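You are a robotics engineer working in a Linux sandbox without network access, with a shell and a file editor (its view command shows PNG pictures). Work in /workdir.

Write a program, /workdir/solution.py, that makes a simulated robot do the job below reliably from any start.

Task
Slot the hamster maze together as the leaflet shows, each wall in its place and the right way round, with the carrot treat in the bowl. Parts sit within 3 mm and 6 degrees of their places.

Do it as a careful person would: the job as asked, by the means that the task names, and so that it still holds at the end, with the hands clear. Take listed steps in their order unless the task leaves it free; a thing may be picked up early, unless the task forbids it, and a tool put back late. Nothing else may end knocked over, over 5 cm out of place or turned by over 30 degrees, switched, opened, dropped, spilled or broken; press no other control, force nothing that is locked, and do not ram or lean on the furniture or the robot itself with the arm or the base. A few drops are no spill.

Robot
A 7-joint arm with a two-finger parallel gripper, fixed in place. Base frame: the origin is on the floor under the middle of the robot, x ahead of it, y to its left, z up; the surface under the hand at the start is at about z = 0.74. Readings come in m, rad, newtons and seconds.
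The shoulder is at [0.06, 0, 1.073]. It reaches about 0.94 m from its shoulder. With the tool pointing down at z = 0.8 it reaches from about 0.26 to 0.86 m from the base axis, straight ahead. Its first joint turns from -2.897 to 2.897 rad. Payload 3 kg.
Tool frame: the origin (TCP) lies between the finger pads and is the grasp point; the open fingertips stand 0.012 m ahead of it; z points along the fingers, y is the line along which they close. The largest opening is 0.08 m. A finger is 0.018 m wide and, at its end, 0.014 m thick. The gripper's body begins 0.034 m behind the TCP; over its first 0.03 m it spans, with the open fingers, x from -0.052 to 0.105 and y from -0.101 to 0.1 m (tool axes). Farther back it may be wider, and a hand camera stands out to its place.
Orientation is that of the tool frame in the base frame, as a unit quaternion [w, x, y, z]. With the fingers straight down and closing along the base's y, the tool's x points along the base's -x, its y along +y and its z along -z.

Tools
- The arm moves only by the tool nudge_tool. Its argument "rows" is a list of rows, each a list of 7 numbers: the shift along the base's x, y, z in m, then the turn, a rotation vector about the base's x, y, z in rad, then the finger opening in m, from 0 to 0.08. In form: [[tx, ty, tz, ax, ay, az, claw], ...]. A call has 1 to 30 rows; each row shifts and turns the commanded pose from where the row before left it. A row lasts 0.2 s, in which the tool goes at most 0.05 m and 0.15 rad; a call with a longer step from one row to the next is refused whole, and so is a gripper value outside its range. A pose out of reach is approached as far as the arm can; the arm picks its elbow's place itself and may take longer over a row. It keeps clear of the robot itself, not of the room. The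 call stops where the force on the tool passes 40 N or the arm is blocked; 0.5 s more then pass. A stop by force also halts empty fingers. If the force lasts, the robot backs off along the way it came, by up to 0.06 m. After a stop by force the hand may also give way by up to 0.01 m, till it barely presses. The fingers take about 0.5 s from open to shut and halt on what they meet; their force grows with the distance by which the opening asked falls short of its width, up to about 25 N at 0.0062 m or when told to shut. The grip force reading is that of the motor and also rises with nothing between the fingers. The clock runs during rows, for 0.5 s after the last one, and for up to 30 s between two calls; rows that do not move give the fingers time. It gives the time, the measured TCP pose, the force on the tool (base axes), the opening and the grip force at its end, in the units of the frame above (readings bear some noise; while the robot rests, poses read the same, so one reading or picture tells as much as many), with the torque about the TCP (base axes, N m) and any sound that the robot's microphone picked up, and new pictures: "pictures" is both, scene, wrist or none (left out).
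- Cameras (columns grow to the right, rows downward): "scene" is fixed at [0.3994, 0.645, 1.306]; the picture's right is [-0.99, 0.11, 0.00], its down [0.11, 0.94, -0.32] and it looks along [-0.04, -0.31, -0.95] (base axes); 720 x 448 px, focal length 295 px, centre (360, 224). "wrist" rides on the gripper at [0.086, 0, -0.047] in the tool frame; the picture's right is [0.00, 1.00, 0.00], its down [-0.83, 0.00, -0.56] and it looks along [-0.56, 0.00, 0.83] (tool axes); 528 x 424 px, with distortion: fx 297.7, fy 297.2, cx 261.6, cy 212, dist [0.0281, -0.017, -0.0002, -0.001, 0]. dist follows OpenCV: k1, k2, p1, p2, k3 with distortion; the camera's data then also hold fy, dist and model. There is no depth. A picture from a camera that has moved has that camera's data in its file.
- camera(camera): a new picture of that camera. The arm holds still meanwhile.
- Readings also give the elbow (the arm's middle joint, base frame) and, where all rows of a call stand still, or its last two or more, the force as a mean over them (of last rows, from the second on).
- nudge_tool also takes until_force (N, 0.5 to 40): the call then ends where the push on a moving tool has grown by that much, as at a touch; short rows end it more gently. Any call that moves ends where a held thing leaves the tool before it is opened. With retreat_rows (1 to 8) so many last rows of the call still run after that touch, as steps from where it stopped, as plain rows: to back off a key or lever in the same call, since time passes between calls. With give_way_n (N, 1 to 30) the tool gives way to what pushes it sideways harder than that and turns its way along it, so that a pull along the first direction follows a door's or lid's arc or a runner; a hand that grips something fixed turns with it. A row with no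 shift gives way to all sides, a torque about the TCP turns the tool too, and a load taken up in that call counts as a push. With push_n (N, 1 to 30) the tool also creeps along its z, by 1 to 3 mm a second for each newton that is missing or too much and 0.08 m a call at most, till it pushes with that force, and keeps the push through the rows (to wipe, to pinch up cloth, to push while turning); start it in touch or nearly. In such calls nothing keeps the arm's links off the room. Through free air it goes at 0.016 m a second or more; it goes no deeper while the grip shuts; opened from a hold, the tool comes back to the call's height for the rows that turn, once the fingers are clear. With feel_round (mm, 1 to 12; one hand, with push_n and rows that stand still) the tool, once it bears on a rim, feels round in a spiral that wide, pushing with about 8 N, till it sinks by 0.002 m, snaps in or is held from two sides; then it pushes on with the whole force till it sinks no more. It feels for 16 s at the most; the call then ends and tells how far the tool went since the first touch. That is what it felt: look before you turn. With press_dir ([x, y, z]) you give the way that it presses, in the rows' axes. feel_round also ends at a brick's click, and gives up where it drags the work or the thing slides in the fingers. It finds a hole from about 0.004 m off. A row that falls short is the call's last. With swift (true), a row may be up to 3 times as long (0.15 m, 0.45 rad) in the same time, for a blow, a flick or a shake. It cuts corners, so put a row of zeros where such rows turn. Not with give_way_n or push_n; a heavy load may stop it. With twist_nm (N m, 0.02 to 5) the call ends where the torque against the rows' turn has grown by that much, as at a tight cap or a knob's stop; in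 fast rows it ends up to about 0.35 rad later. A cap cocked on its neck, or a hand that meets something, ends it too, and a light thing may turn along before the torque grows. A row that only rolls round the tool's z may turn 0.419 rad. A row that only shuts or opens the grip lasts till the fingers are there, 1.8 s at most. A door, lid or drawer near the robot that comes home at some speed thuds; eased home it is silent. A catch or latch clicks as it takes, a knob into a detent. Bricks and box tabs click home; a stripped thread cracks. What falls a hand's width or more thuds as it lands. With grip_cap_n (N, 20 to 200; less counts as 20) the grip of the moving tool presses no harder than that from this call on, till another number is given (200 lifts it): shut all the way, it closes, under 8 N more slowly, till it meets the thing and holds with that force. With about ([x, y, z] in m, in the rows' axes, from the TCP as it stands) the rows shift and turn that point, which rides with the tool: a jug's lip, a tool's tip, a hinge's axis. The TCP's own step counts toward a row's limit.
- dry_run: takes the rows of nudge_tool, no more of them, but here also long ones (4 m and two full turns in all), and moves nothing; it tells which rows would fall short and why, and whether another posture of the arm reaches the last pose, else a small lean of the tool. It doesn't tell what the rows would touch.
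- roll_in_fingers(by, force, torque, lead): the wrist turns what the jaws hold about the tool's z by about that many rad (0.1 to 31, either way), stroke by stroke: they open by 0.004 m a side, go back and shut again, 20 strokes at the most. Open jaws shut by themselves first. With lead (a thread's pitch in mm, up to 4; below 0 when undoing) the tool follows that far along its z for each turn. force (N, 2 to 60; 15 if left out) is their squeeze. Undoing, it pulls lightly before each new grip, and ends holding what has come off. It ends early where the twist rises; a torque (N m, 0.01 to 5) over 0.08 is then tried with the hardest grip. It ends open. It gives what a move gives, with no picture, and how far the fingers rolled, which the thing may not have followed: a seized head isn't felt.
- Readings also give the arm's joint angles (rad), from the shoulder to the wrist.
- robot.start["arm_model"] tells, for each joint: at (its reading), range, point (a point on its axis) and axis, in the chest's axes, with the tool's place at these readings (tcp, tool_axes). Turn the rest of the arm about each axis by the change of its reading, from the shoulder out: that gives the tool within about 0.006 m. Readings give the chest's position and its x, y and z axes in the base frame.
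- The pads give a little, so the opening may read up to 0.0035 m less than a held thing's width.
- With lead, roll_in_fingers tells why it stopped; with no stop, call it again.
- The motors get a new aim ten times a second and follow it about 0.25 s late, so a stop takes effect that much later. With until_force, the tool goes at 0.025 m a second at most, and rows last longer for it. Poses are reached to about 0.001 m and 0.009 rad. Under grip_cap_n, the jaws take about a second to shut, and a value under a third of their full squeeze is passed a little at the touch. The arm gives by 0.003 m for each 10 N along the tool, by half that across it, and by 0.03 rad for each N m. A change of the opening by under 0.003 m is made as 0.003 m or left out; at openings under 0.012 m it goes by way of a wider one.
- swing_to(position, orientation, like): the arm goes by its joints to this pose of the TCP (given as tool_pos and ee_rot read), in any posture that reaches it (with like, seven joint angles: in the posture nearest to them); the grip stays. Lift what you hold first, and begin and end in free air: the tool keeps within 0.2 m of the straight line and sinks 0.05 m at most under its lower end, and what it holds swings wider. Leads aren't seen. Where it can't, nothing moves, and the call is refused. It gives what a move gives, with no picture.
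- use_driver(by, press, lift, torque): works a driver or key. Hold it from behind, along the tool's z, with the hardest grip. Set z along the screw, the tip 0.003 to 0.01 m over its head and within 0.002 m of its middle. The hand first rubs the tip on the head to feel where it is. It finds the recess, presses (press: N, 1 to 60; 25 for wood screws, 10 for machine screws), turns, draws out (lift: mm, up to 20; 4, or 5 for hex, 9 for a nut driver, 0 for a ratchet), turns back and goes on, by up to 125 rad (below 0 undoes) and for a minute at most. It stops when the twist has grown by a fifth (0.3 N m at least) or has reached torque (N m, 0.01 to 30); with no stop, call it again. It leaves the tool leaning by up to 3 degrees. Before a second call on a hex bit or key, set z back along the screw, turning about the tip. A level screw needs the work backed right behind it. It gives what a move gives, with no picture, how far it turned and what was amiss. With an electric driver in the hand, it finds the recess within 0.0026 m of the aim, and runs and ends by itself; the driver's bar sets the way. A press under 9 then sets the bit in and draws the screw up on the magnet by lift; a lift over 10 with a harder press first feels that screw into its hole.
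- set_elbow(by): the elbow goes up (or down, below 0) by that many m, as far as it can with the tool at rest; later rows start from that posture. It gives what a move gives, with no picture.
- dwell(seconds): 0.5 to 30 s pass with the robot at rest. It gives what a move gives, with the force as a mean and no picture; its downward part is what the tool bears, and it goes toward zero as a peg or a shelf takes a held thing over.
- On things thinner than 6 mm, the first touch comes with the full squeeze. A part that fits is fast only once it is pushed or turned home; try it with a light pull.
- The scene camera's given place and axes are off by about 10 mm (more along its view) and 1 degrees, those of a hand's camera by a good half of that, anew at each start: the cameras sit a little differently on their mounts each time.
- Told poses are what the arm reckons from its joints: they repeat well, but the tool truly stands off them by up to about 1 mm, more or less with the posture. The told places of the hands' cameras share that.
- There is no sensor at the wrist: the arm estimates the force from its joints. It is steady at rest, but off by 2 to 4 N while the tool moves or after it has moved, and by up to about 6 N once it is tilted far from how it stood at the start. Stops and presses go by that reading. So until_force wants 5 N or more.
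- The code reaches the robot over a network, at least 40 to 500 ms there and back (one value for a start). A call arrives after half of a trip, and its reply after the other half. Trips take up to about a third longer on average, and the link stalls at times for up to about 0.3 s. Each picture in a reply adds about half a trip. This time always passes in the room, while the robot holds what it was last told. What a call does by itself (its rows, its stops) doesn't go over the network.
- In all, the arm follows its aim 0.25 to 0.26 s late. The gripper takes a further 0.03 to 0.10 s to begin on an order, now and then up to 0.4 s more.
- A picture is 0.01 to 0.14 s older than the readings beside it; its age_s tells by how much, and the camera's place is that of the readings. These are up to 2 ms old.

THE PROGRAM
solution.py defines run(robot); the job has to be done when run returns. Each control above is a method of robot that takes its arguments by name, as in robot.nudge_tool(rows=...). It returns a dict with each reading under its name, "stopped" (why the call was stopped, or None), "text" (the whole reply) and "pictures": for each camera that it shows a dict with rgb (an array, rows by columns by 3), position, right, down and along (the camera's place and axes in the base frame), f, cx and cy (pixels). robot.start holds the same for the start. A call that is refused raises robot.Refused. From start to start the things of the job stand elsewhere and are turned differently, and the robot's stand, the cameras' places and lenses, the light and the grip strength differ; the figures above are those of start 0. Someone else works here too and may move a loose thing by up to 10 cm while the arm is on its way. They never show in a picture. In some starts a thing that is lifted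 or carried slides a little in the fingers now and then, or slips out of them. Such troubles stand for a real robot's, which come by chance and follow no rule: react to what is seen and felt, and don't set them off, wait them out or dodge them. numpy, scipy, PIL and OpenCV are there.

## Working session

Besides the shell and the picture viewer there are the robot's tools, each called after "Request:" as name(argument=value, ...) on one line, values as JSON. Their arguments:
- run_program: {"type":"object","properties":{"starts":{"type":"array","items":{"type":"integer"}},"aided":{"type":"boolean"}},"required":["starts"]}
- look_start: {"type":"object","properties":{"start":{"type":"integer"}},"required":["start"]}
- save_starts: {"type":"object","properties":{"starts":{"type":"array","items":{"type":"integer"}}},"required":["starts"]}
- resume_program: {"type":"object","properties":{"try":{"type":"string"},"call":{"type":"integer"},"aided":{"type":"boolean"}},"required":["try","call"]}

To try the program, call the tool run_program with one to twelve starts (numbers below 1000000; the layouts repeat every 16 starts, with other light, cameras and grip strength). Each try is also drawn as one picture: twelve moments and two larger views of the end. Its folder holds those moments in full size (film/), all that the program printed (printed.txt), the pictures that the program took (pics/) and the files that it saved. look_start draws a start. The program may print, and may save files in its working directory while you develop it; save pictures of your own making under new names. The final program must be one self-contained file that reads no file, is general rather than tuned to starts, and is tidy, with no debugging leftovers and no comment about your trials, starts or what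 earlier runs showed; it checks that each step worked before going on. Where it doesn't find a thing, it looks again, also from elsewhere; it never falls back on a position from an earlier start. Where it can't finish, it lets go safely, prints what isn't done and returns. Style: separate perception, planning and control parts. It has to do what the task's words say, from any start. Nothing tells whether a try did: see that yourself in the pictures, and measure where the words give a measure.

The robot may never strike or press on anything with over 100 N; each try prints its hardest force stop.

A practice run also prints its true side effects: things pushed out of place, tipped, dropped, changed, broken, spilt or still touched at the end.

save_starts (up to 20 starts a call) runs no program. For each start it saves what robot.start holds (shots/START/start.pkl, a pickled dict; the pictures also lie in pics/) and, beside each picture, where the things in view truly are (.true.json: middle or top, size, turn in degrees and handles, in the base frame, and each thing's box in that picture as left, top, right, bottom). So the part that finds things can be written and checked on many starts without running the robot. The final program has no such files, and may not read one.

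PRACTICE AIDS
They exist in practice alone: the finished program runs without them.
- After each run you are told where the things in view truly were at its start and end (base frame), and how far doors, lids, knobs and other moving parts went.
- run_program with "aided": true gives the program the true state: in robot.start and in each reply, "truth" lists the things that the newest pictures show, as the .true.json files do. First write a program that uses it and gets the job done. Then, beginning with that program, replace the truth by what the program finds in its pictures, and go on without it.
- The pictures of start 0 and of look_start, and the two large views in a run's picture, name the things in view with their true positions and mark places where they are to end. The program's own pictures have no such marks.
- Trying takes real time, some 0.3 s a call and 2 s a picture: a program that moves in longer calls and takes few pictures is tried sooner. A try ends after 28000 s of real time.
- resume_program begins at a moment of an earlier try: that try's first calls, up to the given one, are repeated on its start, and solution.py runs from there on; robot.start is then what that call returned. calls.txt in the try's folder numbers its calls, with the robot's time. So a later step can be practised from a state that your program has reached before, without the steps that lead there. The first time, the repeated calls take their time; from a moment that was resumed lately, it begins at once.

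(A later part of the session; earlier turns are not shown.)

Request:
run_program(starts=[206,209,217,218,219,220,221,222,223,224,225,226])

```text
start 206: the program ran to its end; ended at 544 s after 336 calls; force stops 0; side effects: none; picture: runs/069_start206/film.png
truly, at the start (base frame, m): green long wall middle [0.388, 0.496, 0.79], turned -45.0 degrees; yellow long wall middle [0.459, 0.566, 0.79], turned -45.0 degrees; blue long wall middle [0.353, 0.46, 0.79], turned -45.0 degrees; brown long wall middle [0.424, 0.531, 0.79], turned -45.0 degrees; brown cross wall middle [0.769, 0.122, 0.784], turned -45.0 degrees; red cross wall middle [0.832, 0.059, 0.784], turned -45.0 degrees; white cross wall middle [0.737, 0.154, 0.784], turned -45.0 degrees; pink cross wall middle [0.8, 0.091, 0.784], turned -45.0 degrees; brown cross wall middle [0.864, 0.027, 0.784], turned -45.0 degrees; green marker post middle [0.263, 0.451, 0.809], turned -45.0 degrees; red marker post middle [0.305, 0.409, 0.809], turned -45.0 degrees; treat bowl middle [0.321, 0.338, 0.762], turned -21.0 degrees; carrot treat middle [0.518, 0.069, 0.747], turned 143.0 degrees; hamster maze work board middle [0.571, 0.278, 0.752], turned -45.0 degrees; maze floor middle [0.595, 0.274, 0.757], turned -45.0 degrees
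truly, at the end (base frame, m): green long wall middle [0.539, 0.218, 0.794], turned -45.0 degrees; yellow long wall middle [0.582, 0.26, 0.794], turned -45.0 degrees; blue long wall middle [0.624, 0.302, 0.794], turned -45.0 degrees; brown long wall middle [0.667, 0.345, 0.794], turned -45.0 degrees; brown cross wall middle [0.517, 0.366, 0.8], turned -45.0 degrees; red cross wall middle [0.56, 0.324, 0.8], turned -45.0 degrees; white cross wall middle [0.602, 0.281, 0.8], turned -45.0 degrees; pink cross wall middle [0.645, 0.239, 0.8], turned -45.0 degrees; brown cross wall middle [0.689, 0.197, 0.8], turned -45.0 degrees; green marker post middle [0.429, 0.285, 0.813], turned -102.0 degrees; red marker post middle [0.581, 0.133, 0.813], turned -90.0 degrees; treat bowl middle [0.624, 0.175, 0.766], turned 12.0 degrees; carrot treat middle [0.623, 0.175, 0.765], turned 135.0 degrees; maze floor middle [0.595, 0.274, 0.757], turned -45.0 degrees; hamster maze work board middle [0.571, 0.278, 0.752], turned -45.0 degrees; leaflet middle [0.837, 0.446, 0.873], turned -46.0 degrees
#336 The maze is complete.
calls [32, 25, 28, 21, 28, 21, 26, 21, 21, 21, 19, 22, 26] pics 116 real 792

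start 209: the program ran to its end; ended at 825 s after 441 calls; force stops 0; side effects: none; picture: runs/069_start209/film.png
truly, at the start (base frame, m): green long wall middle [0.388, 0.637, 0.79], turned -45.0 degrees; yellow long wall middle [0.459, 0.708, 0.79], turned -45.0 degrees; blue long wall middle [0.353, 0.602, 0.79], turned -45.0 degrees; brown long wall middle [0.424, 0.672, 0.79], turned -45.0 degrees; brown cross wall middle [0.769, 0.264, 0.784], turned -45.0 degrees; red cross wall middle [0.832, 0.2, 0.784], turned -45.0 degrees; white cross wall middle [0.737, 0.296, 0.784], turned -45.0 degrees; pink cross wall middle [0.8, 0.232, 0.784], turned -45.0 degrees; brown cross wall middle [0.864, 0.168, 0.784], turned -45.0 degrees; green marker post middle [0.263, 0.593, 0.809], turned -45.0 degrees; red marker post middle [0.305, 0.55, 0.809], turned -45.0 degrees; treat bowl middle [0.296, 0.435, 0.753], turned 35.0 degrees; carrot treat middle [0.61, 0.161, 0.756], turned 6.0 degrees; hamster maze work board middle [0.571, 0.419, 0.752], turned -45.0 degrees; maze floor middle [0.595, 0.415, 0.757], turned -45.0 degrees
truly, at the end (base frame, m): green long wall middle [0.539, 0.359, 0.794], turned -45.0 degrees; yellow long wall middle [0.582, 0.402, 0.794], turned -45.0 degrees; blue long wall middle [0.624, 0.444, 0.794], turned -45.0 degrees; brown long wall middle [0.667, 0.487, 0.794], turned -45.0 degrees; brown cross wall middle [0.518, 0.508, 0.8], turned -45.0 degrees; red cross wall middle [0.561, 0.465, 0.8], turned -45.0 degrees; white cross wall middle [0.603, 0.423, 0.8], turned -45.0 degrees; pink cross wall middle [0.646, 0.381, 0.8], turned -45.0 degrees; brown cross wall middle [0.688, 0.338, 0.8],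 turned -45.0 degrees; green marker post middle [0.429, 0.427, 0.813], turned -125.0 degrees; red marker post middle [0.581, 0.274, 0.813], turned -103.0 degrees; treat bowl middle [0.624, 0.316, 0.766], turned 57.0 degrees; carrot treat middle [0.624, 0.316, 0.765], turned 45.0 degrees; maze floor middle [0.595, 0.415, 0.757], turned -45.0 degrees; hamster maze work board middle [0.571, 0.419, 0.752], turned -45.0 degrees; leaflet middle [0.793, 0.677, 0.873], turned -38.0 degrees
#39 bowl: it slipped out of the fingers
#59 bowl: it slipped out of the fingers
#79 bowl: it slipped out of the fingers
#359 brown cross wall: it slipped out of the fingers
#441 The maze is complete.
calls [90, 25, 26, 26, 22, 50, 26, 21, 21, 21, 40, 22, 26] pics 153 real 1069

start 217: the program ran to its end; ended at 667 s after 324 calls; force stops 0; side effects: none; picture: runs/069_start217/film.png
truly, at the start (base frame, m): green long wall middle [0.317, 0.566, 0.79], turned -45.0 degrees; yellow long wall middle [0.388, 0.637, 0.79], turned -45.0 degrees; blue long wall middle [0.282, 0.531, 0.79], turned -45.0 degrees; brown long wall middle [0.353, 0.602, 0.79], turned -45.0 degrees; brown cross wall middle [0.698, 0.193, 0.784], turned -45.0 degrees; red cross wall middle [0.762, 0.129, 0.784], turned -45.0 degrees; white cross wall middle [0.666, 0.225, 0.784], turned -45.0 degrees; pink cross wall middle [0.73, 0.161, 0.784], turned -45.0 degrees; brown cross wall middle [0.793, 0.098, 0.784], turned -45.0 degrees; green marker post middle [0.192, 0.522, 0.809], turned -45.0 degrees; red marker post middle [0.235, 0.479, 0.809], turned -45.0 degrees; treat bowl middle [0.286, 0.403, 0.762], turned -91.0 degrees; carrot treat middle [0.572, 0.018, 0.747], turned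 -101.0 degrees; hamster maze work board middle [0.5, 0.349, 0.752], turned -45.0 degrees; maze floor middle [0.524, 0.344, 0.757], turned -45.0 degrees
truly, at the end (base frame, m): green long wall middle [0.469, 0.289, 0.794], turned -45.0 degrees; yellow long wall middle [0.511, 0.331, 0.794], turned -45.0 degrees; blue long wall middle [0.554, 0.374, 0.794], turned -45.0 degrees; brown long wall middle [0.596, 0.416, 0.794], turned -45.0 degrees; brown cross wall middle [0.448, 0.437, 0.8], turned -45.0 degrees; red cross wall middle [0.49, 0.395, 0.8], turned -45.0 degrees; white cross wall middle [0.533, 0.352, 0.8], turned -45.0 degrees; pink cross wall middle [0.575, 0.31, 0.8], turned -45.0 degrees; brown cross wall middle [0.617, 0.267, 0.8], turned -45.0 degrees; green marker post middle [0.358, 0.356, 0.813], turned -107.0 degrees; red marker post middle [0.51, 0.204, 0.813], turned -122.0 degrees; treat bowl middle [0.553, 0.246, 0.766], turned -91.0 degrees; carrot treat middle [0.553, 0.245, 0.765], turned 112.0 degrees; maze floor middle [0.524, 0.344, 0.757], turned -45.0 degrees; hamster maze work board middle [0.5, 0.349, 0.752], turned -45.0 degrees; leaflet middle [0.733, 0.601, 0.873], turned -33.0 degrees
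#324 The maze is complete.
calls [28, 24, 25, 20, 21, 20, 27, 22, 22, 22, 20, 22, 27] pics 113 real 870

start 218: the program ran to its end; ended at 596 s after 359 calls; force stops 0; side effects: none; picture: runs/069_start218/film.png
truly, at the start (base frame, m): green long wall middle [0.353, 0.531, 0.79], turned -45.0 degrees; yellow long wall middle [0.424, 0.602, 0.79], turned -45.0 degrees; blue long wall middle [0.317, 0.496, 0.79], turned -45.0 degrees; brown long wall middle [0.388, 0.566, 0.79], turned -45.0 degrees; brown cross wall middle [0.733, 0.158, 0.784], turned -45.0 degrees; red cross wall middle [0.797, 0.094, 0.784], turned -45.0 degrees; white cross wall middle [0.701, 0.19, 0.784], turned -45.0 degrees; pink cross wall middle [0.765, 0.126, 0.784], turned -45.0 degrees; brown cross wall middle [0.829, 0.062, 0.784], turned -45.0 degrees; green marker post middle [0.228, 0.486, 0.809], turned -45.0 degrees; red marker post middle [0.27, 0.444, 0.809], turned -45.0 degrees; treat bowl middle [0.335, 0.339, 0.762], turned -148.0 degrees; carrot treat middle [0.53, 0.091, 0.756], turned -59.0 degrees; maze floor middle [0.559, 0.309, 0.757], turned -45.0 degrees; hamster maze work board middle [0.535, 0.313, 0.752], turned -45.0 degrees
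truly, at the end (base frame, m): green long wall middle [0.504, 0.253, 0.794], turned -45.0 degrees; yellow long wall middle [0.546, 0.296, 0.794], turned -45.0 degrees; blue long wall middle [0.589, 0.338, 0.794], turned -45.0 degrees; brown long wall middle [0.631, 0.381, 0.794], turned -45.0 degrees; brown cross wall middle [0.483, 0.402, 0.8], turned -45.0 degrees; red cross wall middle [0.525, 0.36, 0.8], turned -45.0 degrees; white cross wall middle [0.568, 0.317, 0.8], turned -45.0 degrees; pink cross wall middle [0.61, 0.275, 0.8], turned -45.0 degrees; brown cross wall middle [0.652, 0.232, 0.8], turned -45.0 degrees; green marker post middle [0.394, 0.321, 0.813], turned -121.0 degrees; red marker post middle [0.546, 0.168, 0.813], turned -103.0 degrees; treat bowl middle [0.588, 0.211, 0.766], turned -163.0 degrees; carrot treat middle [0.588, 0.211, 0.765], turned -44.0 degrees; maze floor middle [0.56, 0.309, 0.757], turned -45.0 degrees; hamster maze work board middle [0.535, 0.313, 0.752], turned -45.0 degrees; leaflet middle [0.793, 0.509, 0.873], turned -35.0 degrees
#359 The maze is complete.
calls [30, 25, 25, 17, 18, 20, 26, 21, 18, 21, 22, 32, 59] pics 123 real 800

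start 219: the program ran to its end; ended at 616 s after 340 calls; force stops 0; side effects: none; picture: runs/069_start219/film.png
truly, at the start (base frame, m): green long wall middle [0.317, 0.566, 0.79], turned -45.0 degrees; yellow long wall middle [0.388, 0.637, 0.79], turned -45.0 degrees; blue long wall middle [0.282, 0.531, 0.79], turned -45.0 degrees; brown long wall middle [0.353, 0.602, 0.79], turned -45.0 degrees; brown cross wall middle [0.698, 0.193, 0.784], turned -45.0 degrees; red cross wall middle [0.762, 0.129, 0.784], turned -45.0 degrees; white cross wall middle [0.666, 0.225, 0.784], turned -45.0 degrees; pink cross wall middle [0.73, 0.161, 0.784], turned -45.0 degrees; brown cross wall middle [0.793, 0.098, 0.784], turned -45.0 degrees; green marker post middle [0.192, 0.522, 0.809], turned -45.0 degrees; red marker post middle [0.235, 0.479, 0.809], turned -45.0 degrees; treat bowl middle [0.256, 0.433, 0.762], turned -34.0 degrees; carrot treat middle [0.477, 0.153, 0.756], turned -30.0 degrees; maze floor middle [0.524, 0.344, 0.757], turned -45.0 degrees; hamster maze work board middle [0.5, 0.349, 0.752], turned -45.0 degrees
truly, at the end (base frame, m): green long wall middle [0.468, 0.288, 0.794], turned -45.0 degrees; yellow long wall middle [0.511, 0.331, 0.794], turned -45.0 degrees; blue long wall middle [0.553, 0.373, 0.794], turned -45.0 degrees; brown long wall middle [0.596, 0.415, 0.794], turned -45.0 degrees; brown cross wall middle [0.447, 0.437, 0.8], turned -45.0 degrees; red cross wall middle [0.49, 0.395, 0.8], turned -45.0 degrees; white cross wall middle [0.532, 0.352, 0.8], turned -45.0 degrees; pink cross wall middle [0.574, 0.31, 0.8], turned -45.0 degrees; brown cross wall middle [0.617, 0.267, 0.8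], turned -45.0 degrees; green marker post middle [0.357, 0.357, 0.814], turned -123.0 degrees; red marker post middle [0.511, 0.204, 0.813], turned -123.0 degrees; treat bowl middle [0.553, 0.247, 0.766], turned -139.0 degrees; carrot treat middle [0.553, 0.247, 0.765], turned -45.0 degrees; maze floor middle [0.524, 0.344, 0.757], turned -45.0 degrees; hamster maze work board middle [0.5, 0.349, 0.752], turned -45.0 degrees; leaflet middle [0.767, 0.503, 0.873], turned -40.0 degrees
#340 The maze is complete.
calls [29, 26, 25, 20, 21, 21, 25, 22, 22, 21, 22, 29, 33] pics 118 real 805

start 220: the program ran to its end; ended at 518 s after 323 calls; force stops 0; side effects: none; picture: runs/069_start220/film.png
truly, at the start (base frame, m): green long wall middle [0.353, 0.602, 0.79], turned -45.0 degrees; yellow long wall middle [0.424, 0.672, 0.79], turned -45.0 degrees; blue long wall middle [0.317, 0.566, 0.79], turned -45.0 degrees; brown long wall middle [0.388, 0.637, 0.79], turned -45.0 degrees; brown cross wall middle [0.733, 0.228, 0.784], turned -45.0 degrees; red cross wall middle [0.797, 0.165, 0.784], turned -45.0 degrees; white cross wall middle [0.701, 0.26, 0.784], turned -45.0 degrees; pink cross wall middle [0.765, 0.197, 0.784], turned -45.0 degrees; brown cross wall middle [0.829, 0.133, 0.784], turned -45.0 degrees; green marker post middle [0.228, 0.557, 0.809], turned -45.0 degrees; red marker post middle [0.27, 0.515, 0.809], turned -45.0 degrees; treat bowl middle [0.329, 0.421, 0.762], turned -72.0 degrees; carrot treat middle [0.537, 0.176, 0.756], turned 49.0 degrees; maze floor middle [0.559, 0.38, 0.757], turned -45.0 degrees; hamster maze work board middle [0.535, 0.384, 0.752], turned -45.0 degrees
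truly, at the end (base frame, m): green long wall middle [0.504, 0.324, 0.794], turned -45.0 degrees; yellow long wall middle [0.546, 0.366, 0.794], turned -45.0 degrees; blue long wall middle [0.589, 0.409, 0.794], turned -45.0 degrees; brown long wall middle [0.632, 0.451, 0.794], turned -45.0 degrees; brown cross wall middle [0.483, 0.472, 0.8], turned -45.0 degrees; red cross wall middle [0.525, 0.43, 0.8], turned -45.0 degrees; white cross wall middle [0.567, 0.387, 0.8], turned -45.0 degrees; pink cross wall middle [0.61, 0.345, 0.8], turned -45.0 degrees; brown cross wall middle [0.653, 0.303, 0.8], turned -45.0 degrees; green marker post middle [0.393, 0.392, 0.814], turned -123.0 degrees; red marker post middle [0.546, 0.239, 0.813], turned -122.0 degrees; treat bowl middle [0.589, 0.281, 0.766], turned -71.0 degrees; carrot treat middle [0.589, 0.283, 0.765], turned 45.0 degrees; maze floor middle [0.559, 0.38, 0.757], turned -45.0 degrees; hamster maze work board middle [0.535, 0.384, 0.752], turned -45.0 degrees; leaflet middle [0.772, 0.631, 0.873], turned -48.0 degrees
#323 The maze is complete.
calls [27, 26, 24, 21, 20, 21, 26, 21, 22, 22, 22, 19, 27] pics 113 real 711

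start 221: the program ran to its end; ended at 553 s after 344 calls; force stops 1, the hardest at 40 N; side effects: none; picture: runs/069_start221/film.png
truly, at the start (base frame, m): green long wall middle [0.625, 0.226, 0.79], turned -90.0 degrees; yellow long wall middle [0.725, 0.226, 0.79], turned -90.0 degrees; blue long wall middle [0.575, 0.226, 0.79], turned -90.0 degrees; brown long wall middle [0.675, 0.226, 0.79], turned -90.0 degrees; brown cross wall middle [0.63, -0.307, 0.784], turned -90.0 degrees; red cross wall middle [0.63, -0.397, 0.784], turned -90.0 degrees; white cross wall middle [0.63, -0.262, 0.784], turned -90.0 degrees; pink cross wall middle [0.63, -0.352, 0.784], turned -90.0 degrees; brown cross wall middle [0.63, -0.442, 0.784], turned -90.0 degrees; green marker post middle [0.505, 0.283, 0.809], turned -90.0 degrees; red marker post middle [0.505, 0.223, 0.809], turned -90.0 degrees; treat bowl middle [0.482, 0.169, 0.762], turned -143.0 degrees; carrot treat middle [0.418, -0.195, 0.747], turned 121.0 degrees; maze floor middle [0.614, -0.077, 0.757], turned -90.0 degrees; hamster maze work board middle [0.6, -0.057, 0.752], turned -90.0 degrees
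truly, at the end (base frame, m): green long wall middle [0.535, -0.077, 0.794], turned -90.0 degrees; yellow long wall middle [0.595, -0.077, 0.794], turned -90.0 degrees; blue long wall middle [0.655, -0.077, 0.794], turned -90.0 degrees; brown long wall middle [0.715, -0.077, 0.794], turned -90.0 degrees; brown cross wall middle [0.625, 0.043, 0.8], turned -90.0 degrees; red cross wall middle [0.625, -0.017, 0.8], turned -90.0 degrees; white cross wall middle [0.625, -0.077, 0.8], turned -90.0 degrees; pink cross wall middle [0.625, -0.137, 0.8], turned -90.0 degrees; brown cross wall middle [0.625, -0.197, 0.8], turned -90.0 degrees; green marker post middle [0.505, 0.049, 0.814], turned -167.0 degrees; red marker post middle [0.505, -0.167, 0.813], turned -167.0 degrees; treat bowl middle [0.565, -0.168, 0.766], turned -118.0 degrees; carrot treat middle [0.563, -0.167, 0.765], turned 90.0 degrees; maze floor middle [0.614, -0.077, 0.757], turned -90.0 degrees; hamster maze work board middle [0.6, -0.057, 0.752], turned -90.0 degrees; leaflet middle [0.923, -0.163, 0.873], turned -95.0 degrees
#68 carrot: the carrot stood in the way of a finger
#344 The maze is complete.
calls [31, 42, 24, 18, 26, 21, 25, 21, 21, 20, 21, 22, 26] pics 120 real 738

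start 222: the program ran to its end; ended at 606 s after 357 calls; force stops 0; side effects: none; picture: runs/069_start222/film.png
truly, at the start (base frame, m): green long wall middle [0.388, 0.496, 0.79], turned -45.0 degrees; yellow long wall middle [0.459, 0.566, 0.79], turned -45.0 degrees; blue long wall middle [0.353, 0.46, 0.79], turned -45.0 degrees; brown long wall middle [0.424, 0.531, 0.79], turned -45.0 degrees; brown cross wall middle [0.769, 0.122, 0.784], turned -45.0 degrees; red cross wall middle [0.832, 0.059, 0.784], turned -45.0 degrees; white cross wall middle [0.737, 0.154, 0.784], turned -45.0 degrees; pink cross wall middle [0.8, 0.091, 0.784], turned -45.0 degrees; brown cross wall middle [0.864, 0.027, 0.784], turned -45.0 degrees; green marker post middle [0.263, 0.451, 0.809], turned -45.0 degrees; red marker post middle [0.305, 0.409, 0.809], turned -45.0 degrees; treat bowl middle [0.321, 0.338, 0.762], turned -21.0 degrees; carrot treat middle [0.518, 0.069, 0.747], turned 143.0 degrees; hamster maze work board middle [0.571, 0.278, 0.752], turned -45.0 degrees; maze floor middle [0.595, 0.274, 0.757], turned -45.0 degrees; leaflet middle [0.837, 0.446, 0.873], turned -46.0 degrees
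truly, at the end (base frame, m): green long wall middle [0.539, 0.217, 0.794], turned -45.0 degrees; yellow long wall middle [0.582, 0.26, 0.794], turned -45.0 degrees; blue long wall middle [0.624, 0.302, 0.794], turned -45.0 degrees; brown long wall middle [0.667, 0.345, 0.794], turned -45.0 degrees; brown cross wall middle [0.518, 0.366, 0.8], turned -45.0 degrees; red cross wall middle [0.56, 0.324, 0.8], turned -45.0 degrees; white cross wall middle [0.603, 0.282, 0.8], turned -45.0 degrees; pink cross wall middle [0.645, 0.239, 0.8], turned -45.0 degrees; brown cross wall middle [0.688, 0.196, 0.8], turned -45.0 degrees; green marker post middle [0.43, 0.286, 0.814], turned -103.0 degrees; red marker post middle [0.581, 0.133, 0.813], turned -90.0 degrees; treat bowl middle [0.624, 0.175, 0.766], turned 10.0 degrees; carrot treat middle [0.622, 0.175, 0.765], turned 137.0 degrees; maze floor middle [0.595, 0.274, 0.757], turned -45.0 degrees; hamster maze work board middle [0.571, 0.278, 0.752], turned -45.0 degrees; leaflet middle [0.837, 0.446, 0.873], turned -46.0 degrees
#179 white cross wall: it slid in the fingers
#357 The maze is complete.
calls [30, 26, 24, 22, 20, 21, 57, 21, 22, 22, 21, 22, 25] pics 124 real 815

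start 223: the program ran to its end; ended at 561 s after 336 calls; force stops 0; side effects: none; picture: runs/069_start223/film.png
truly, at the start (base frame, m): green long wall middle [0.317, 0.566, 0.79], turned -45.0 degrees; yellow long wall middle [0.388, 0.637, 0.79], turned -45.0 degrees; blue long wall middle [0.282, 0.531, 0.79], turned -45.0 degrees; brown long wall middle [0.353, 0.602, 0.79], turned -45.0 degrees; brown cross wall middle [0.698, 0.193, 0.784], turned -45.0 degrees; red cross wall middle [0.762, 0.129, 0.784], turned -45.0 degrees; white cross wall middle [0.666, 0.225, 0.784], turned -45.0 degrees; pink cross wall middle [0.73, 0.161, 0.784], turned -45.0 degrees; brown cross wall middle [0.793, 0.098, 0.784], turned -45.0 degrees; green marker post middle [0.192, 0.522, 0.809], turned -45.0 degrees; red marker post middle [0.235, 0.479, 0.809], turned -45.0 degrees; treat bowl middle [0.214, 0.422, 0.762], turned -106.0 degrees; carrot treat middle [0.504, 0.159, 0.756], turned -145.0 degrees
truly, at the end (base frame, m): green long wall middle [0.468, 0.289, 0.794], turned -45.0 degrees; yellow long wall middle [0.511, 0.331, 0.794], turned -45.0 degrees; blue long wall middle [0.553, 0.373, 0.794], turned -45.0 degrees; brown long wall middle [0.595, 0.416, 0.794], turned -45.0 degrees; brown cross wall middle [0.448, 0.437, 0.8], turned -45.0 degrees; red cross wall middle [0.49, 0.395, 0.8], turned -45.0 degrees; white cross wall middle [0.532, 0.352, 0.8], turned -45.0 degrees; pink cross wall middle [0.575, 0.31, 0.8], turned -45.0 degrees; brown cross wall middle [0.617, 0.267, 0.8], turned -45.0 degrees; green marker post middle [0.358, 0.356, 0.813], turned -107.0 degrees; red marker post middle [0.51, 0.204, 0.814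], turned -125.0 degrees; treat bowl middle [0.553, 0.246, 0.766], turned -136.0 degrees; carrot treat middle [0.553, 0.246, 0.765], turned -135.0 degrees; maze floor middle [0.524, 0.344, 0.757], turned -45.0 degrees; hamster maze work board middle [0.5, 0.349, 0.752], turned -45.0 degrees; leaflet middle [0.77, 0.561, 0.873], turned -62.0 degrees
#336 The maze is complete.
calls [29, 25, 22, 21, 21, 20, 27, 22, 21, 22, 22, 32, 27] pics 116 real 744

start 224: the program ran to its end; ended at 589 s after 335 calls; force stops 0; side effects: none; picture: runs/069_start224/film.png
truly, at the start (base frame, m): green long wall middle [0.317, 0.566, 0.79], turned -45.0 degrees; yellow long wall middle [0.388, 0.637, 0.79], turned -45.0 degrees; blue long wall middle [0.282, 0.531, 0.79], turned -45.0 degrees; brown long wall middle [0.353, 0.602, 0.79], turned -45.0 degrees; brown cross wall middle [0.698, 0.193, 0.784], turned -45.0 degrees; red cross wall middle [0.762, 0.129, 0.784], turned -45.0 degrees; white cross wall middle [0.666, 0.225, 0.784], turned -45.0 degrees; pink cross wall middle [0.73, 0.161, 0.784], turned -45.0 degrees; brown cross wall middle [0.793, 0.098, 0.784], turned -45.0 degrees; green marker post middle [0.192, 0.522, 0.809], turned -45.0 degrees; red marker post middle [0.235, 0.479, 0.809], turned -45.0 degrees; treat bowl middle [0.281, 0.344, 0.762], turned 171.0 degrees; carrot treat middle [0.507, 0.158, 0.756], turned -131.0 degrees; hamster maze work board middle [0.5, 0.349, 0.752], turned -45.0 degrees; maze floor middle [0.524, 0.344, 0.757], turned -45.0 degrees
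truly, at the end (base frame, m): green long wall middle [0.467, 0.288, 0.794], turned -45.0 degrees; yellow long wall middle [0.51, 0.331, 0.794], turned -45.0 degrees; blue long wall middle [0.553, 0.374, 0.794], turned -45.0 degrees; brown long wall middle [0.595, 0.416, 0.794], turned -45.0 degrees; brown cross wall middle [0.447, 0.437, 0.8], turned -45.0 degrees; red cross wall middle [0.489, 0.394, 0.8], turned -45.0 degrees; white cross wall middle [0.532, 0.352, 0.8], turned -45.0 degrees; pink cross wall middle [0.574, 0.31, 0.8], turned -45.0 degrees; brown cross wall middle [0.616, 0.267, 0.8], turned -45.0 degrees; green marker post middle [0.358, 0.357, 0.813], turned -123.0 degrees; red marker post middle [0.51, 0.204, 0.813], turned -124.0 degrees; treat bowl middle [0.553, 0.246, 0.766], turned 157.0 degrees; carrot treat middle [0.553, 0.246, 0.765], turned -135.0 degrees; maze floor middle [0.524, 0.344, 0.757], turned -45.0 degrees; hamster maze work board middle [0.5, 0.349, 0.752], turned -45.0 degrees; leaflet middle [0.764, 0.547, 0.873], turned -47.0 degrees
#106 brown long wall: it slipped out of the fingers
#335 The maze is complete.
calls [27, 25, 22, 41, 20, 21, 25, 20, 22, 18, 21, 22, 26] pics 118 real 774

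start 225: the program ran to its end; ended at 757 s after 370 calls; force stops 0; side effects: none; picture: runs/069_start225/film.png
truly, at the start (base frame, m): green long wall middle [0.388, 0.637, 0.79], turned -45.0 degrees; yellow long wall middle [0.459, 0.708, 0.79], turned -45.0 degrees; blue long wall middle [0.353, 0.602, 0.79], turned -45.0 degrees; brown long wall middle [0.424, 0.672, 0.79], turned -45.0 degrees; brown cross wall middle [0.769, 0.264, 0.784], turned -45.0 degrees; red cross wall middle [0.832, 0.2, 0.784], turned -45.0 degrees; white cross wall middle [0.737, 0.296, 0.784], turned -45.0 degrees; pink cross wall middle [0.8, 0.232, 0.784], turned -45.0 degrees; brown cross wall middle [0.864, 0.168, 0.784], turned -45.0 degrees; green marker post middle [0.263, 0.593, 0.809], turned -45.0 degrees; red marker post middle [0.305, 0.55, 0.809], turned -45.0 degrees; treat bowl middle [0.296, 0.435, 0.753], turned 35.0 degrees; carrot treat middle [0.61, 0.161, 0.756], turned 6.0 degrees
truly, at the end (base frame, m): green long wall middle [0.539, 0.359, 0.794], turned -45.0 degrees; yellow long wall middle [0.581, 0.402, 0.794], turned -45.0 degrees; blue long wall middle [0.624, 0.444, 0.794], turned -45.0 degrees; brown long wall middle [0.667, 0.487, 0.794], turned -45.0 degrees; brown cross wall middle [0.518, 0.508, 0.8], turned -45.0 degrees; red cross wall middle [0.56, 0.466, 0.8], turned -45.0 degrees; white cross wall middle [0.603, 0.423, 0.8], turned -45.0 degrees; pink cross wall middle [0.645, 0.381, 0.8], turned -45.0 degrees; brown cross wall middle [0.688, 0.338, 0.8], turned -45.0 degrees; green marker post middle [0.429, 0.427, 0.813], turned -121.0 degrees; red marker post middle [0.581, 0.274, 0.814], turned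 -101.0 degrees; treat bowl middle [0.624, 0.317, 0.766], turned 20.0 degrees; carrot treat middle [0.624, 0.318, 0.765], turned 45.0 degrees; maze floor middle [0.595, 0.415, 0.757], turned -45.0 degrees; hamster maze work board middle [0.571, 0.419, 0.752], turned -45.0 degrees; leaflet middle [0.793, 0.677, 0.873], turned -38.0 degrees
#240 brown cross wall: it slid in the fingers
#370 The maze is complete.
calls [27, 22, 25, 20, 20, 47, 25, 21, 51, 21, 21, 19, 26] pics 131 real 1006

start 226: the program ran to its end; ended at 556 s after 327 calls; force stops 0; side effects: none; picture: runs/069_start226/film.png
truly, at the start (base frame, m): green long wall middle [0.575, 0.176, 0.79], turned -90.0 degrees; yellow long wall middle [0.675, 0.176, 0.79], turned -90.0 degrees; blue long wall middle [0.525, 0.176, 0.79], turned -90.0 degrees; brown long wall middle [0.625, 0.176, 0.79], turned -90.0 degrees; brown cross wall middle [0.58, -0.357, 0.784], turned -90.0 degrees; red cross wall middle [0.58, -0.447, 0.784], turned -90.0 degrees; white cross wall middle [0.58, -0.312, 0.784], turned -90.0 degrees; pink cross wall middle [0.58, -0.402, 0.784], turned -90.0 degrees; brown cross wall middle [0.58, -0.492, 0.784], turned -90.0 degrees; green marker post middle [0.455, 0.233, 0.809], turned -90.0 degrees; red marker post middle [0.455, 0.173, 0.809], turned -90.0 degrees; treat bowl middle [0.369, 0.029, 0.753], turned -140.0 degrees; carrot treat middle [0.403, -0.283, 0.756], turned -6.0 degrees; maze floor middle [0.564, -0.127, 0.757], turned -90.0 degrees; hamster maze work board middle [0.55, -0.107, 0.752], turned -90.0 degrees
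truly, at the end (base frame, m): green long wall middle [0.485, -0.127, 0.794], turned -90.0 degrees; yellow long wall middle [0.545, -0.127, 0.794], turned -90.0 degrees; blue long wall middle [0.605, -0.127, 0.794], turned -90.0 degrees; brown long wall middle [0.665, -0.127, 0.794], turned -90.0 degrees; brown cross wall middle [0.576, -0.007, 0.8], turned -90.0 degrees; red cross wall middle [0.576, -0.067, 0.8], turned -90.0 degrees; white cross wall middle [0.576, -0.127, 0.8], turned -90.0 degrees; pink cross wall middle [0.575, -0.187, 0.8], turned -90.0 degrees; brown cross wall middle [0.575, -0.247, 0.8], turned -90.0 degrees; green marker post middle [0.455, -0.001, 0.813], turned -167.0 degrees; red marker post middle [0.455, -0.217, 0.813], turned -167.0 degrees; treat bowl middle [0.515, -0.217, 0.766], turned -140.0 degrees; carrot treat middle [0.515, -0.217, 0.765], turned 1.0 degrees; maze floor middle [0.564, -0.127, 0.757], turned -90.0 degrees; hamster maze work board middle [0.55, -0.107, 0.752], turned -90.0 degrees; leaflet middle [0.888, -0.159, 0.873], turned -100.0 degrees
#327 The maze is complete.
calls [27, 25, 24, 21, 21, 18, 25, 18, 22, 22, 18, 21, 39] pics 114 real 754
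```

```bash
cd /workdir; cp -r src old/src_ctx17b; f(){ grep -v "measure\|overview" | sed 's/ q3.*w[-0-9.,]*//; s/  */ /g' | cut -c1-150; }; awk '/== carrot/{p=1} /== blue/{p=0} p' runs/069_start221/log.txt | f | head -34; echo; awk '/== bowl/{p=1} /== carrot/{p=0} p' runs/069_start209/log.txt | f | awk '!/^ #/ || /left the/ || /gap (1|2|3)[0-9]\./' | head -60
```

```text
== carrot (call 57)
 #58 nudge t110 at[ 170.8 -200.1 202.8] off[ 0.8 -0.9 -0.4] [-0.1 -0.5 0.2] F[ 0.3 -0.7 1.2] gap 43.6 
 #60 nudge t113 at[ 90.8 -206.4 90.9] off[ 0.3 -0.7 -0.2] [ 0.1 -0.6 -0.3] F[1.1 0.5 2.8] gap 43.6 
 #62 nudge t115 at[ 141.8 -177.2 91. ] off[ 0.9 -0.6 -0.1] [ 0.3 -0.2 0.2] F[-1.2 -0.9 0.2] gap 43.6 
 locate pic24 0.66 c[ 117.8 -195.2 -17.8] yaw 30.8 roll -0.0 pitch 0.0
 found pic24 c[ 117.8 -195.2 -17.8] yaw 30.8 roll -0.0 pitch 0.0 
 take c[ 117.8 -195.2 -17.8] yaw 30.8 roll -0.0 pitch 0.0 hold [ 0.6 2. 14.4] lean -15 
 #64 nudge t119 at[ 118. -193.8 38.9] off[ 0.6 -0.6 0.3] [ 0.1 -0.4 0. ] F[ 0.5 -0.6 1.8] gap 31.3 
 #66 nudge t120 at[ 119.2 -194.1 26.6] off[ 1.2 -1.1 0. ] [ 0.1 -0.4 0. ] F[-0.1 -0.4 0.1] gap 31.3 
 #67 nudge t122 at[ 118.8 -193.9 -3.5] off[ 0.8 -0.9 -0.1] [ 0.1 -0.4 0. ] F[-0.1 -0.5 1.4] gap 31.3 
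 #68 nudge t123 at[ 118.8 -193.9 -3.2] off[ 0.8 -0.9 0.2] [ 0.1 -0.4 0. ] F[0.1 0. 1.2] gap 14.0 1: the force on the tool passed its limit
>> carrot: the carrot stood in the way of a finger
 #69 nudge t124 at[ 118.8 -193.9 -3.3] off[-0. 0. -0.1] [0. 0. 0.] F[ 0.3 -0.1 0.7] gap 34.2 
 #70 nudge t126 at[ 118.3 -194.3 160.3] off[-0.5 -0.4 0.3] [ 0. 0. -0.] F[ 0.4 -1.2 0.6] gap 34.2 
 #71 nudge t129 at[-63.7 -68.6 300.6] off[ 0.1 -0.7 -0. ] [ 0. -0. -0.] F[-0.3 0.4 -0.8] gap 34.2 
 #73 nudge t132 at[-238.6 38. 308.4] off[-0.1 -0.1 -0.2] [0.1 0.1 0.1] F[ 1. -1.5 1.7] gap 34.2 
 #75 nudge t136 at[ 170.3 -198.7 202.5] off[ 0.3 0.5 -0.7] [-0.1 0.2 -0.1] F[ 0.1 -0.1 0.6] gap 34.2 
 #77 nudge t139 at[ 92.5 -209.2 91.1] off[-0.4 -0.6 -0. ] [-0.1 0.2 0.1] F[-0. 0.7 1.1] gap 34.2 
 #79 nudge t142 at[ 143.6 -179.4 90.9] off[ 0.2 0.2 -0.2] [ 0. -0. 0.1] F[-0.8 -0.5 0.2] gap 34.2 
 locate pic30 0.74 c[ 120.4 -197.6 -18.1] yaw 12.2 roll 0.0 pitch -0.0
 found pic30 c[ 120.4 -197.6 -18.1] yaw 12.2 roll 0.0 pitch -0.0 
 take c[ 120.4 -197.6 -18.1] yaw 12.2 roll 0.0 pitch -0.0 hold [ 0. 0. 12.5] lean -0 
 #81 nudge t145 at[ 120.5 -197.8 36.1] off[ 0.2 -0.2 -0.4] [-0. 0.2 0.2] F[ 0.1 -0.2 1.6] gap 31.0 
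 #83 nudge t146 at[ 120.8 -197.3 24.3] off[ 0.1 -0.2 -0.1] [-0. 0.2 0.2] F[ 0. -0.9 1.6] gap 31.0 
 #84 nudge t148 at[ 120.5 -197.4 -5.7] off[-0.2 -0.3 -0.1] [-0. 0.2 0.2] F[ 0.5 -0.4 0.5] gap 31.0 
 #85 nudge t148 at[ 120.4 -197.4 -5.6] off[-0.3 -0.3 0. ] [-0. 0.2 0.2] F[ 0.5 -0.4 0.6] gap 14.4 
 #87 nudge t150 at[ 120.6 -197.1 8.9] off[-0.1 -0. -0.5] [-0. 0.2 0.2] F[-1.5 0.3 1. ] gap 14.4 
 #88 nudge t154 at[ 89.5 -49.2 48.4] off[-0.5 0.2 -0.2] [0. 0.3 0. ] F[ 0.7 -1.2 0.9] gap 14.4 
 sight c[ 88.9 -49.3 35.7] yaw 90.2 roll 0.3 pitch 0.0 
 #90 nudge t155 at[ 90.7 -48.7 40.2] off[-0.3 0.4 0.3] [ 0.1 -0.1 0.3] F[-0.7 -0.3 1. ] gap 14.4 
 sight c[ 90. -48.7 27.4] yaw 90.2 roll -0.3 pitch -0.1 
 #92 nudge t156 at[ 90.3 -48.6 39.1] off[-0.8 0.7 -0.4] [-0.2 -0.1 0. ] F[-0.5 -0.1 1.3] gap 14.4 
 sight c[ 90. -48.7 26.4] yaw 89.7 roll -0.1 pitch 0.3 
 #94 nudge t158 at[ 90.8 -49.4 39.3] off[-0.3 0.3 -0.9] [-0.3 0.2 0.2] F[0.2 0.9 0.3] gap 14.4 

== bowl (call 25)
 locate pic14 0.81 c[-225.9 -197.2 -11.2] yaw 0.0 roll 0.0 pitch -0.0
 found pic14 c[-225.9 -197.2 -11.2] yaw 0.0 roll 0.0 pitch -0.0 
 take c[-225.9 -197.2 -11.2] yaw 0.0 roll 0.0 pitch -0.0 hold [ 0. 0. 26.5] lean -0 
 #36 nudge t83 at[-225.2 -197.4 2.3] off[ 0.6 -0.1 0.6] [-0.1 0.2 -0.1] F[-0.1 0.7 -1. ] gap 32.7 
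 #38 nudge t85 at[-224.7 -197.5 17.3] off[ 1.1 -0.1 0.6] [ 0. 0.4 -0.1] F[-0. 0.6 0.1] gap 32.7 
 #39 nudge t87 at[-153.3 -164.7 45.7] off[-243.5 -115.5 5.3] [-0.2 0.3 11.7] F[-0. 0.3 -0.1] gap 0.0 7: the held thing left the tool; the comm
>> bowl: it slipped out of the fingers
 #40 nudge t88 at[-153.6 -164.9 45.9] off[-0.4 -0.2 0.2] [ 0.1 0. -0.2] F[-0. 0.3 -0.2] gap 20.1 
 #41 nudge t90 at[-153.6 -165. 159.7] off[-0.3 -0.3 -0.3] [ 0.1 0. -0.2] F[ 0.1 -0.7 -0.2] gap 20.1 
 #42 nudge t93 at[-63.4 -68.2 300.3] off[ 0.4 -0.2 -0.3] [ 0.1 -0. -0. ] F[-0.8 0.4 -0.7] gap 20.1 
 #44 nudge t97 at[-219.3 -50.4 308.6] off[ 0.1 -0.5 0. ] [ 0.1 -0. 0.1] F[0.7 0.1 1.1] gap 20.1 
 #46 nudge t100 at[-219.1 -199.2 202.9] off[ 0.9 -0. -0.3] [ 0.1 0.1 -0.1] F[-0.1 0.4 0.1] gap 20.1 
 #48 nudge t103 at[-200.5 -176.4 105.7] off[ 0.4 -0.3 -0.3] [0.1 0. 0.2] F[ 0.2 -0.1 0.4] gap 20.1 
 #50 nudge t106 at[-150.5 -146.8 106.1] off[-0. 0.1 0.1] [-0. -0.1 -0.1] F[-0.8 0.1 -0.5] gap 20.1 
 locate pic21 0.79 c[-178.6 -174.9 -2.2] yaw -0.0 roll 0.0 pitch -0.0
 found pic21 c[-178.6 -174.9 -2.2] yaw -0.0 roll 0.0 pitch -0.0 
 take c[-178.6 -174.9 -2.2] yaw -0.0 roll 0.0 pitch -0.0 hold [ 0. 0. 26.5] lean -0 
 #56 nudge t118 at[-178.1 -175. 10.5] off[ 0.5 -0.1 -0.1] [-0. 0. -0.1] F[ 0.4 -0.4 0.9] gap 32.4 
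 #58 nudge t120 at[-178. -175.1 25.1] off[ 0.6 -0.1 -0.5] [-0. 0. -0.1] F[ 0.1 0.1 -0.5] gap 32.4 
 #59 nudge t122 at[-133. -153.9 44.3] off[-223.2 -104.6 5. ] [-0. 0.1 12.5] F[-0.7 1.4 0.1] gap 0.0 5: the held thing left the tool; the comm
>> bowl: it slipped out of the fingers
 #60 nudge t123 at[-133.4 -153.8 44.4] off[-0.4 0.1 0.1] [ 0.1 0. -0. ] F[-0.6 1.5 -0. ] gap 20.1 
 #61 nudge t125 at[-132.6 -154.5 160.3] off[ 0.4 -0.6 0.3] [ 0.1 0. -0. ] F[ 0.1 0.6 -0.4] gap 20.1 
 #62 nudge t128 at[-63.9 -68. 300.7] off[-0.1 -0. 0.1] [-0.1 0.2 0. ] F[ 0.1 0.1 -0.6] gap 20.1 
 #64 nudge t132 at[-219.5 -50.2 308.8] off[-0.1 -0.3 0.2] [-0.2 0.1 -0.1] F[ 0.7 -0.1 0.6] gap 20.1 
 #66 nudge t135 at[-219.4 -198.9 203.3] off[0.6 0.3 0.1] [ 0.2 0.2 -0.1] F[ 1. 0.6 -0. ] gap 20.1 
 #68 nudge t138 at[-178.2 -164.8 106.4] off[-0.7 0.3 0.4] [0.2 0.3 0.1] F[-0.1 -0.4 1.2] gap 20.1 
 #70 nudge t141 at[-126.8 -135.5 106.3] off[0.3 0.5 0.3] [-0. -0.2 0.1] F[-0. 0.7 -1.3] gap 20.1 
 locate pic28 0.84 c[-156.1 -163.2 -2.2] yaw 0.0 roll 0.0 pitch 0.0
 found pic28 c[-156.1 -163.2 -2.2] yaw 0.0 roll 0.0 pitch 0.0 
 take c[-156.1 -163.2 -2.2] yaw 0.0 roll 0.0 pitch 0.0 hold [ 0. 0. 26.5] lean -0 
 #76 nudge t153 at[-156.3 -163.6 10.8] off[-0.4 -0.2 0.3] [-0. 0.1 0.1] F[-0.4 -0.1 -0.4] gap 33.3 
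 #78 nudge t154 at[-155.8 -163.6 25.6] off[ 0.1 -0.2 0.1] [-0. 0.1 0.1] F[-0.1 0.5 -1.3] gap 33.3 
 #79 nudge t156 at[-102.5 -138.9 44.8] off[-192. -90.3 4.9] [-0.2 0.1 -0. ] F[-0.1 0.1 -0.9] gap 0.0 6: the held thing left the tool; the comm
>> bowl: it slipped out of the fingers
 #80 nudge t157 at[-102.3 -138.9 44.8] off[ 0.2 -0.1 -0. ] [ 0.1 -0.1 -0. ] F[-0.2 -0.1 -0.9] gap 20.1 
 #81 nudge t159 at[-102.2 -139.1 159.7] off[ 0.2 -0.2 -0.3] [ 0.1 -0.1 0.2] F[-0.4 -0.1 0.6] gap 20.1 
 #82 nudge t162 at[-63.8 -68.1 299.9] off[ 0. -0.2 -0.7] [-0.1 0.1 0.3] F[ 0.7 0.6 -1.5] gap 20.1 
 #84 nudge t166 at[-219.1 -50. 308.3] off[ 0.2 -0.1 -0.3] [-0.2 0.1 -0.1] F[0.1 0.4 0.2] gap 20.1 
 #86 nudge t170 at[ 0.3 -198.9 202.8] off[ 0.3 0.3 -0.4] [ 0.2 -0.1 0.4] F[0.7 0.3 0.3] gap 20.1 
 #88 nudge t173 at[-155.8 -155.1 105.8] off[ 0.3 0.9 -0.2] [ 0. -0.1 0.2] F[0.1 0.2 1.5] gap 20.1 
 #90 nudge t176 at[-105.3 -126.6 105.6] off[ 0.5 0.4 -0.4] [ 0.3 -0.1 0.3] F[-0.2 0.2 -0.7] gap 20.1 
 locate pic35 0.83 c[-125. -147.8 -2.3] yaw -0.0 roll 0.0 pitch 0.0
 found pic35 c[-125. -147.8 -2.3] yaw -0.0 roll 0.0 pitch 0.0 
 take c[-125. -147.8 -2.3] yaw -0.0 roll 0.0 pitch 0.0 hold [ 0. 0. 26.5] lean -0 
 #96 nudge t186 at[-124.7 -147.5 10.6] off[ 0.1 0.6 -0.2] [0.1 0.2 0.1] F[-0.8 -0. 0.1] gap 33.3 
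 #98 nudge t188 at[-124.8 -147.9 25.7] off[-0. 0.1 -0.1] [0.1 0.2 0.2] F[-0.4 0.1 0. ] gap 33.3 
 #99 nudge t194 at[ 90.8 -48.1 38.8] off[ 1.4 0.3 -0.5] [ 0. 0. -0.] F[0.1 0.4 0.2] gap 33.3 
 #100 nudge t195 at[ 89.4 -48.6 39.8] off[-0.1 -0.1 0.5] [ 0. 0. -0.] F[ 0. -0.4 -0.1] gap 33.3 
 sight c[ 89.4 -47.9 26.5] yaw 134.9 roll -0.1 pitch -0.7 
 #102 nudge t198 at[ 89.8 -49.5 31.1] off[-0.1 -0.1 0.7] [-0. -0. 0.5] F[0.1 0.3 0.4] gap 33.3 
 sight c[ 89.7 -49.2 17.8] yaw 135.4 roll 0.6 pitch -0.1 
 #104 nudge t202 at[ 90.3 -48.9 30.3] off[0.2 0.4 0.3] [-0. -0.1 0.3] F[-0.2 0.2 0.3] gap 33.3 
 sight c[ 90.5 -48.5 17.1] yaw 134.9 roll -0.1 pitch 0.1 
 #106 nudge t206 at[ 90. -50.1 31.2] off[ 0.3 -0.2 0.7] [-0.1 -0.2 0.2] F[-0.1 0.4 0.5] gap 33.3 
 #107 nudge t208 at[ 88.9 -49.5 20. ] off[-0.8 0.3 10.2] [-0.1 -0.2 0.2] F[0.4 0.6 0.7] gap 33.3 TOUCH
 rises [5.2 5.2]
 #108 nudge t210 at[ 89.2 -49.3 14.4] off[ 0.4 0.2 -5.6] [0.2 0.1 0.1] F[-2. -0.6 5.5] gap 33.3 
 #109 nudge t212 at[ 89.5 -49.3 14.2] off[0.3 0. 4.4] [-0.2 -0. -0. ] F[-0.6 -2.5 9.3] gap 33.3 
```

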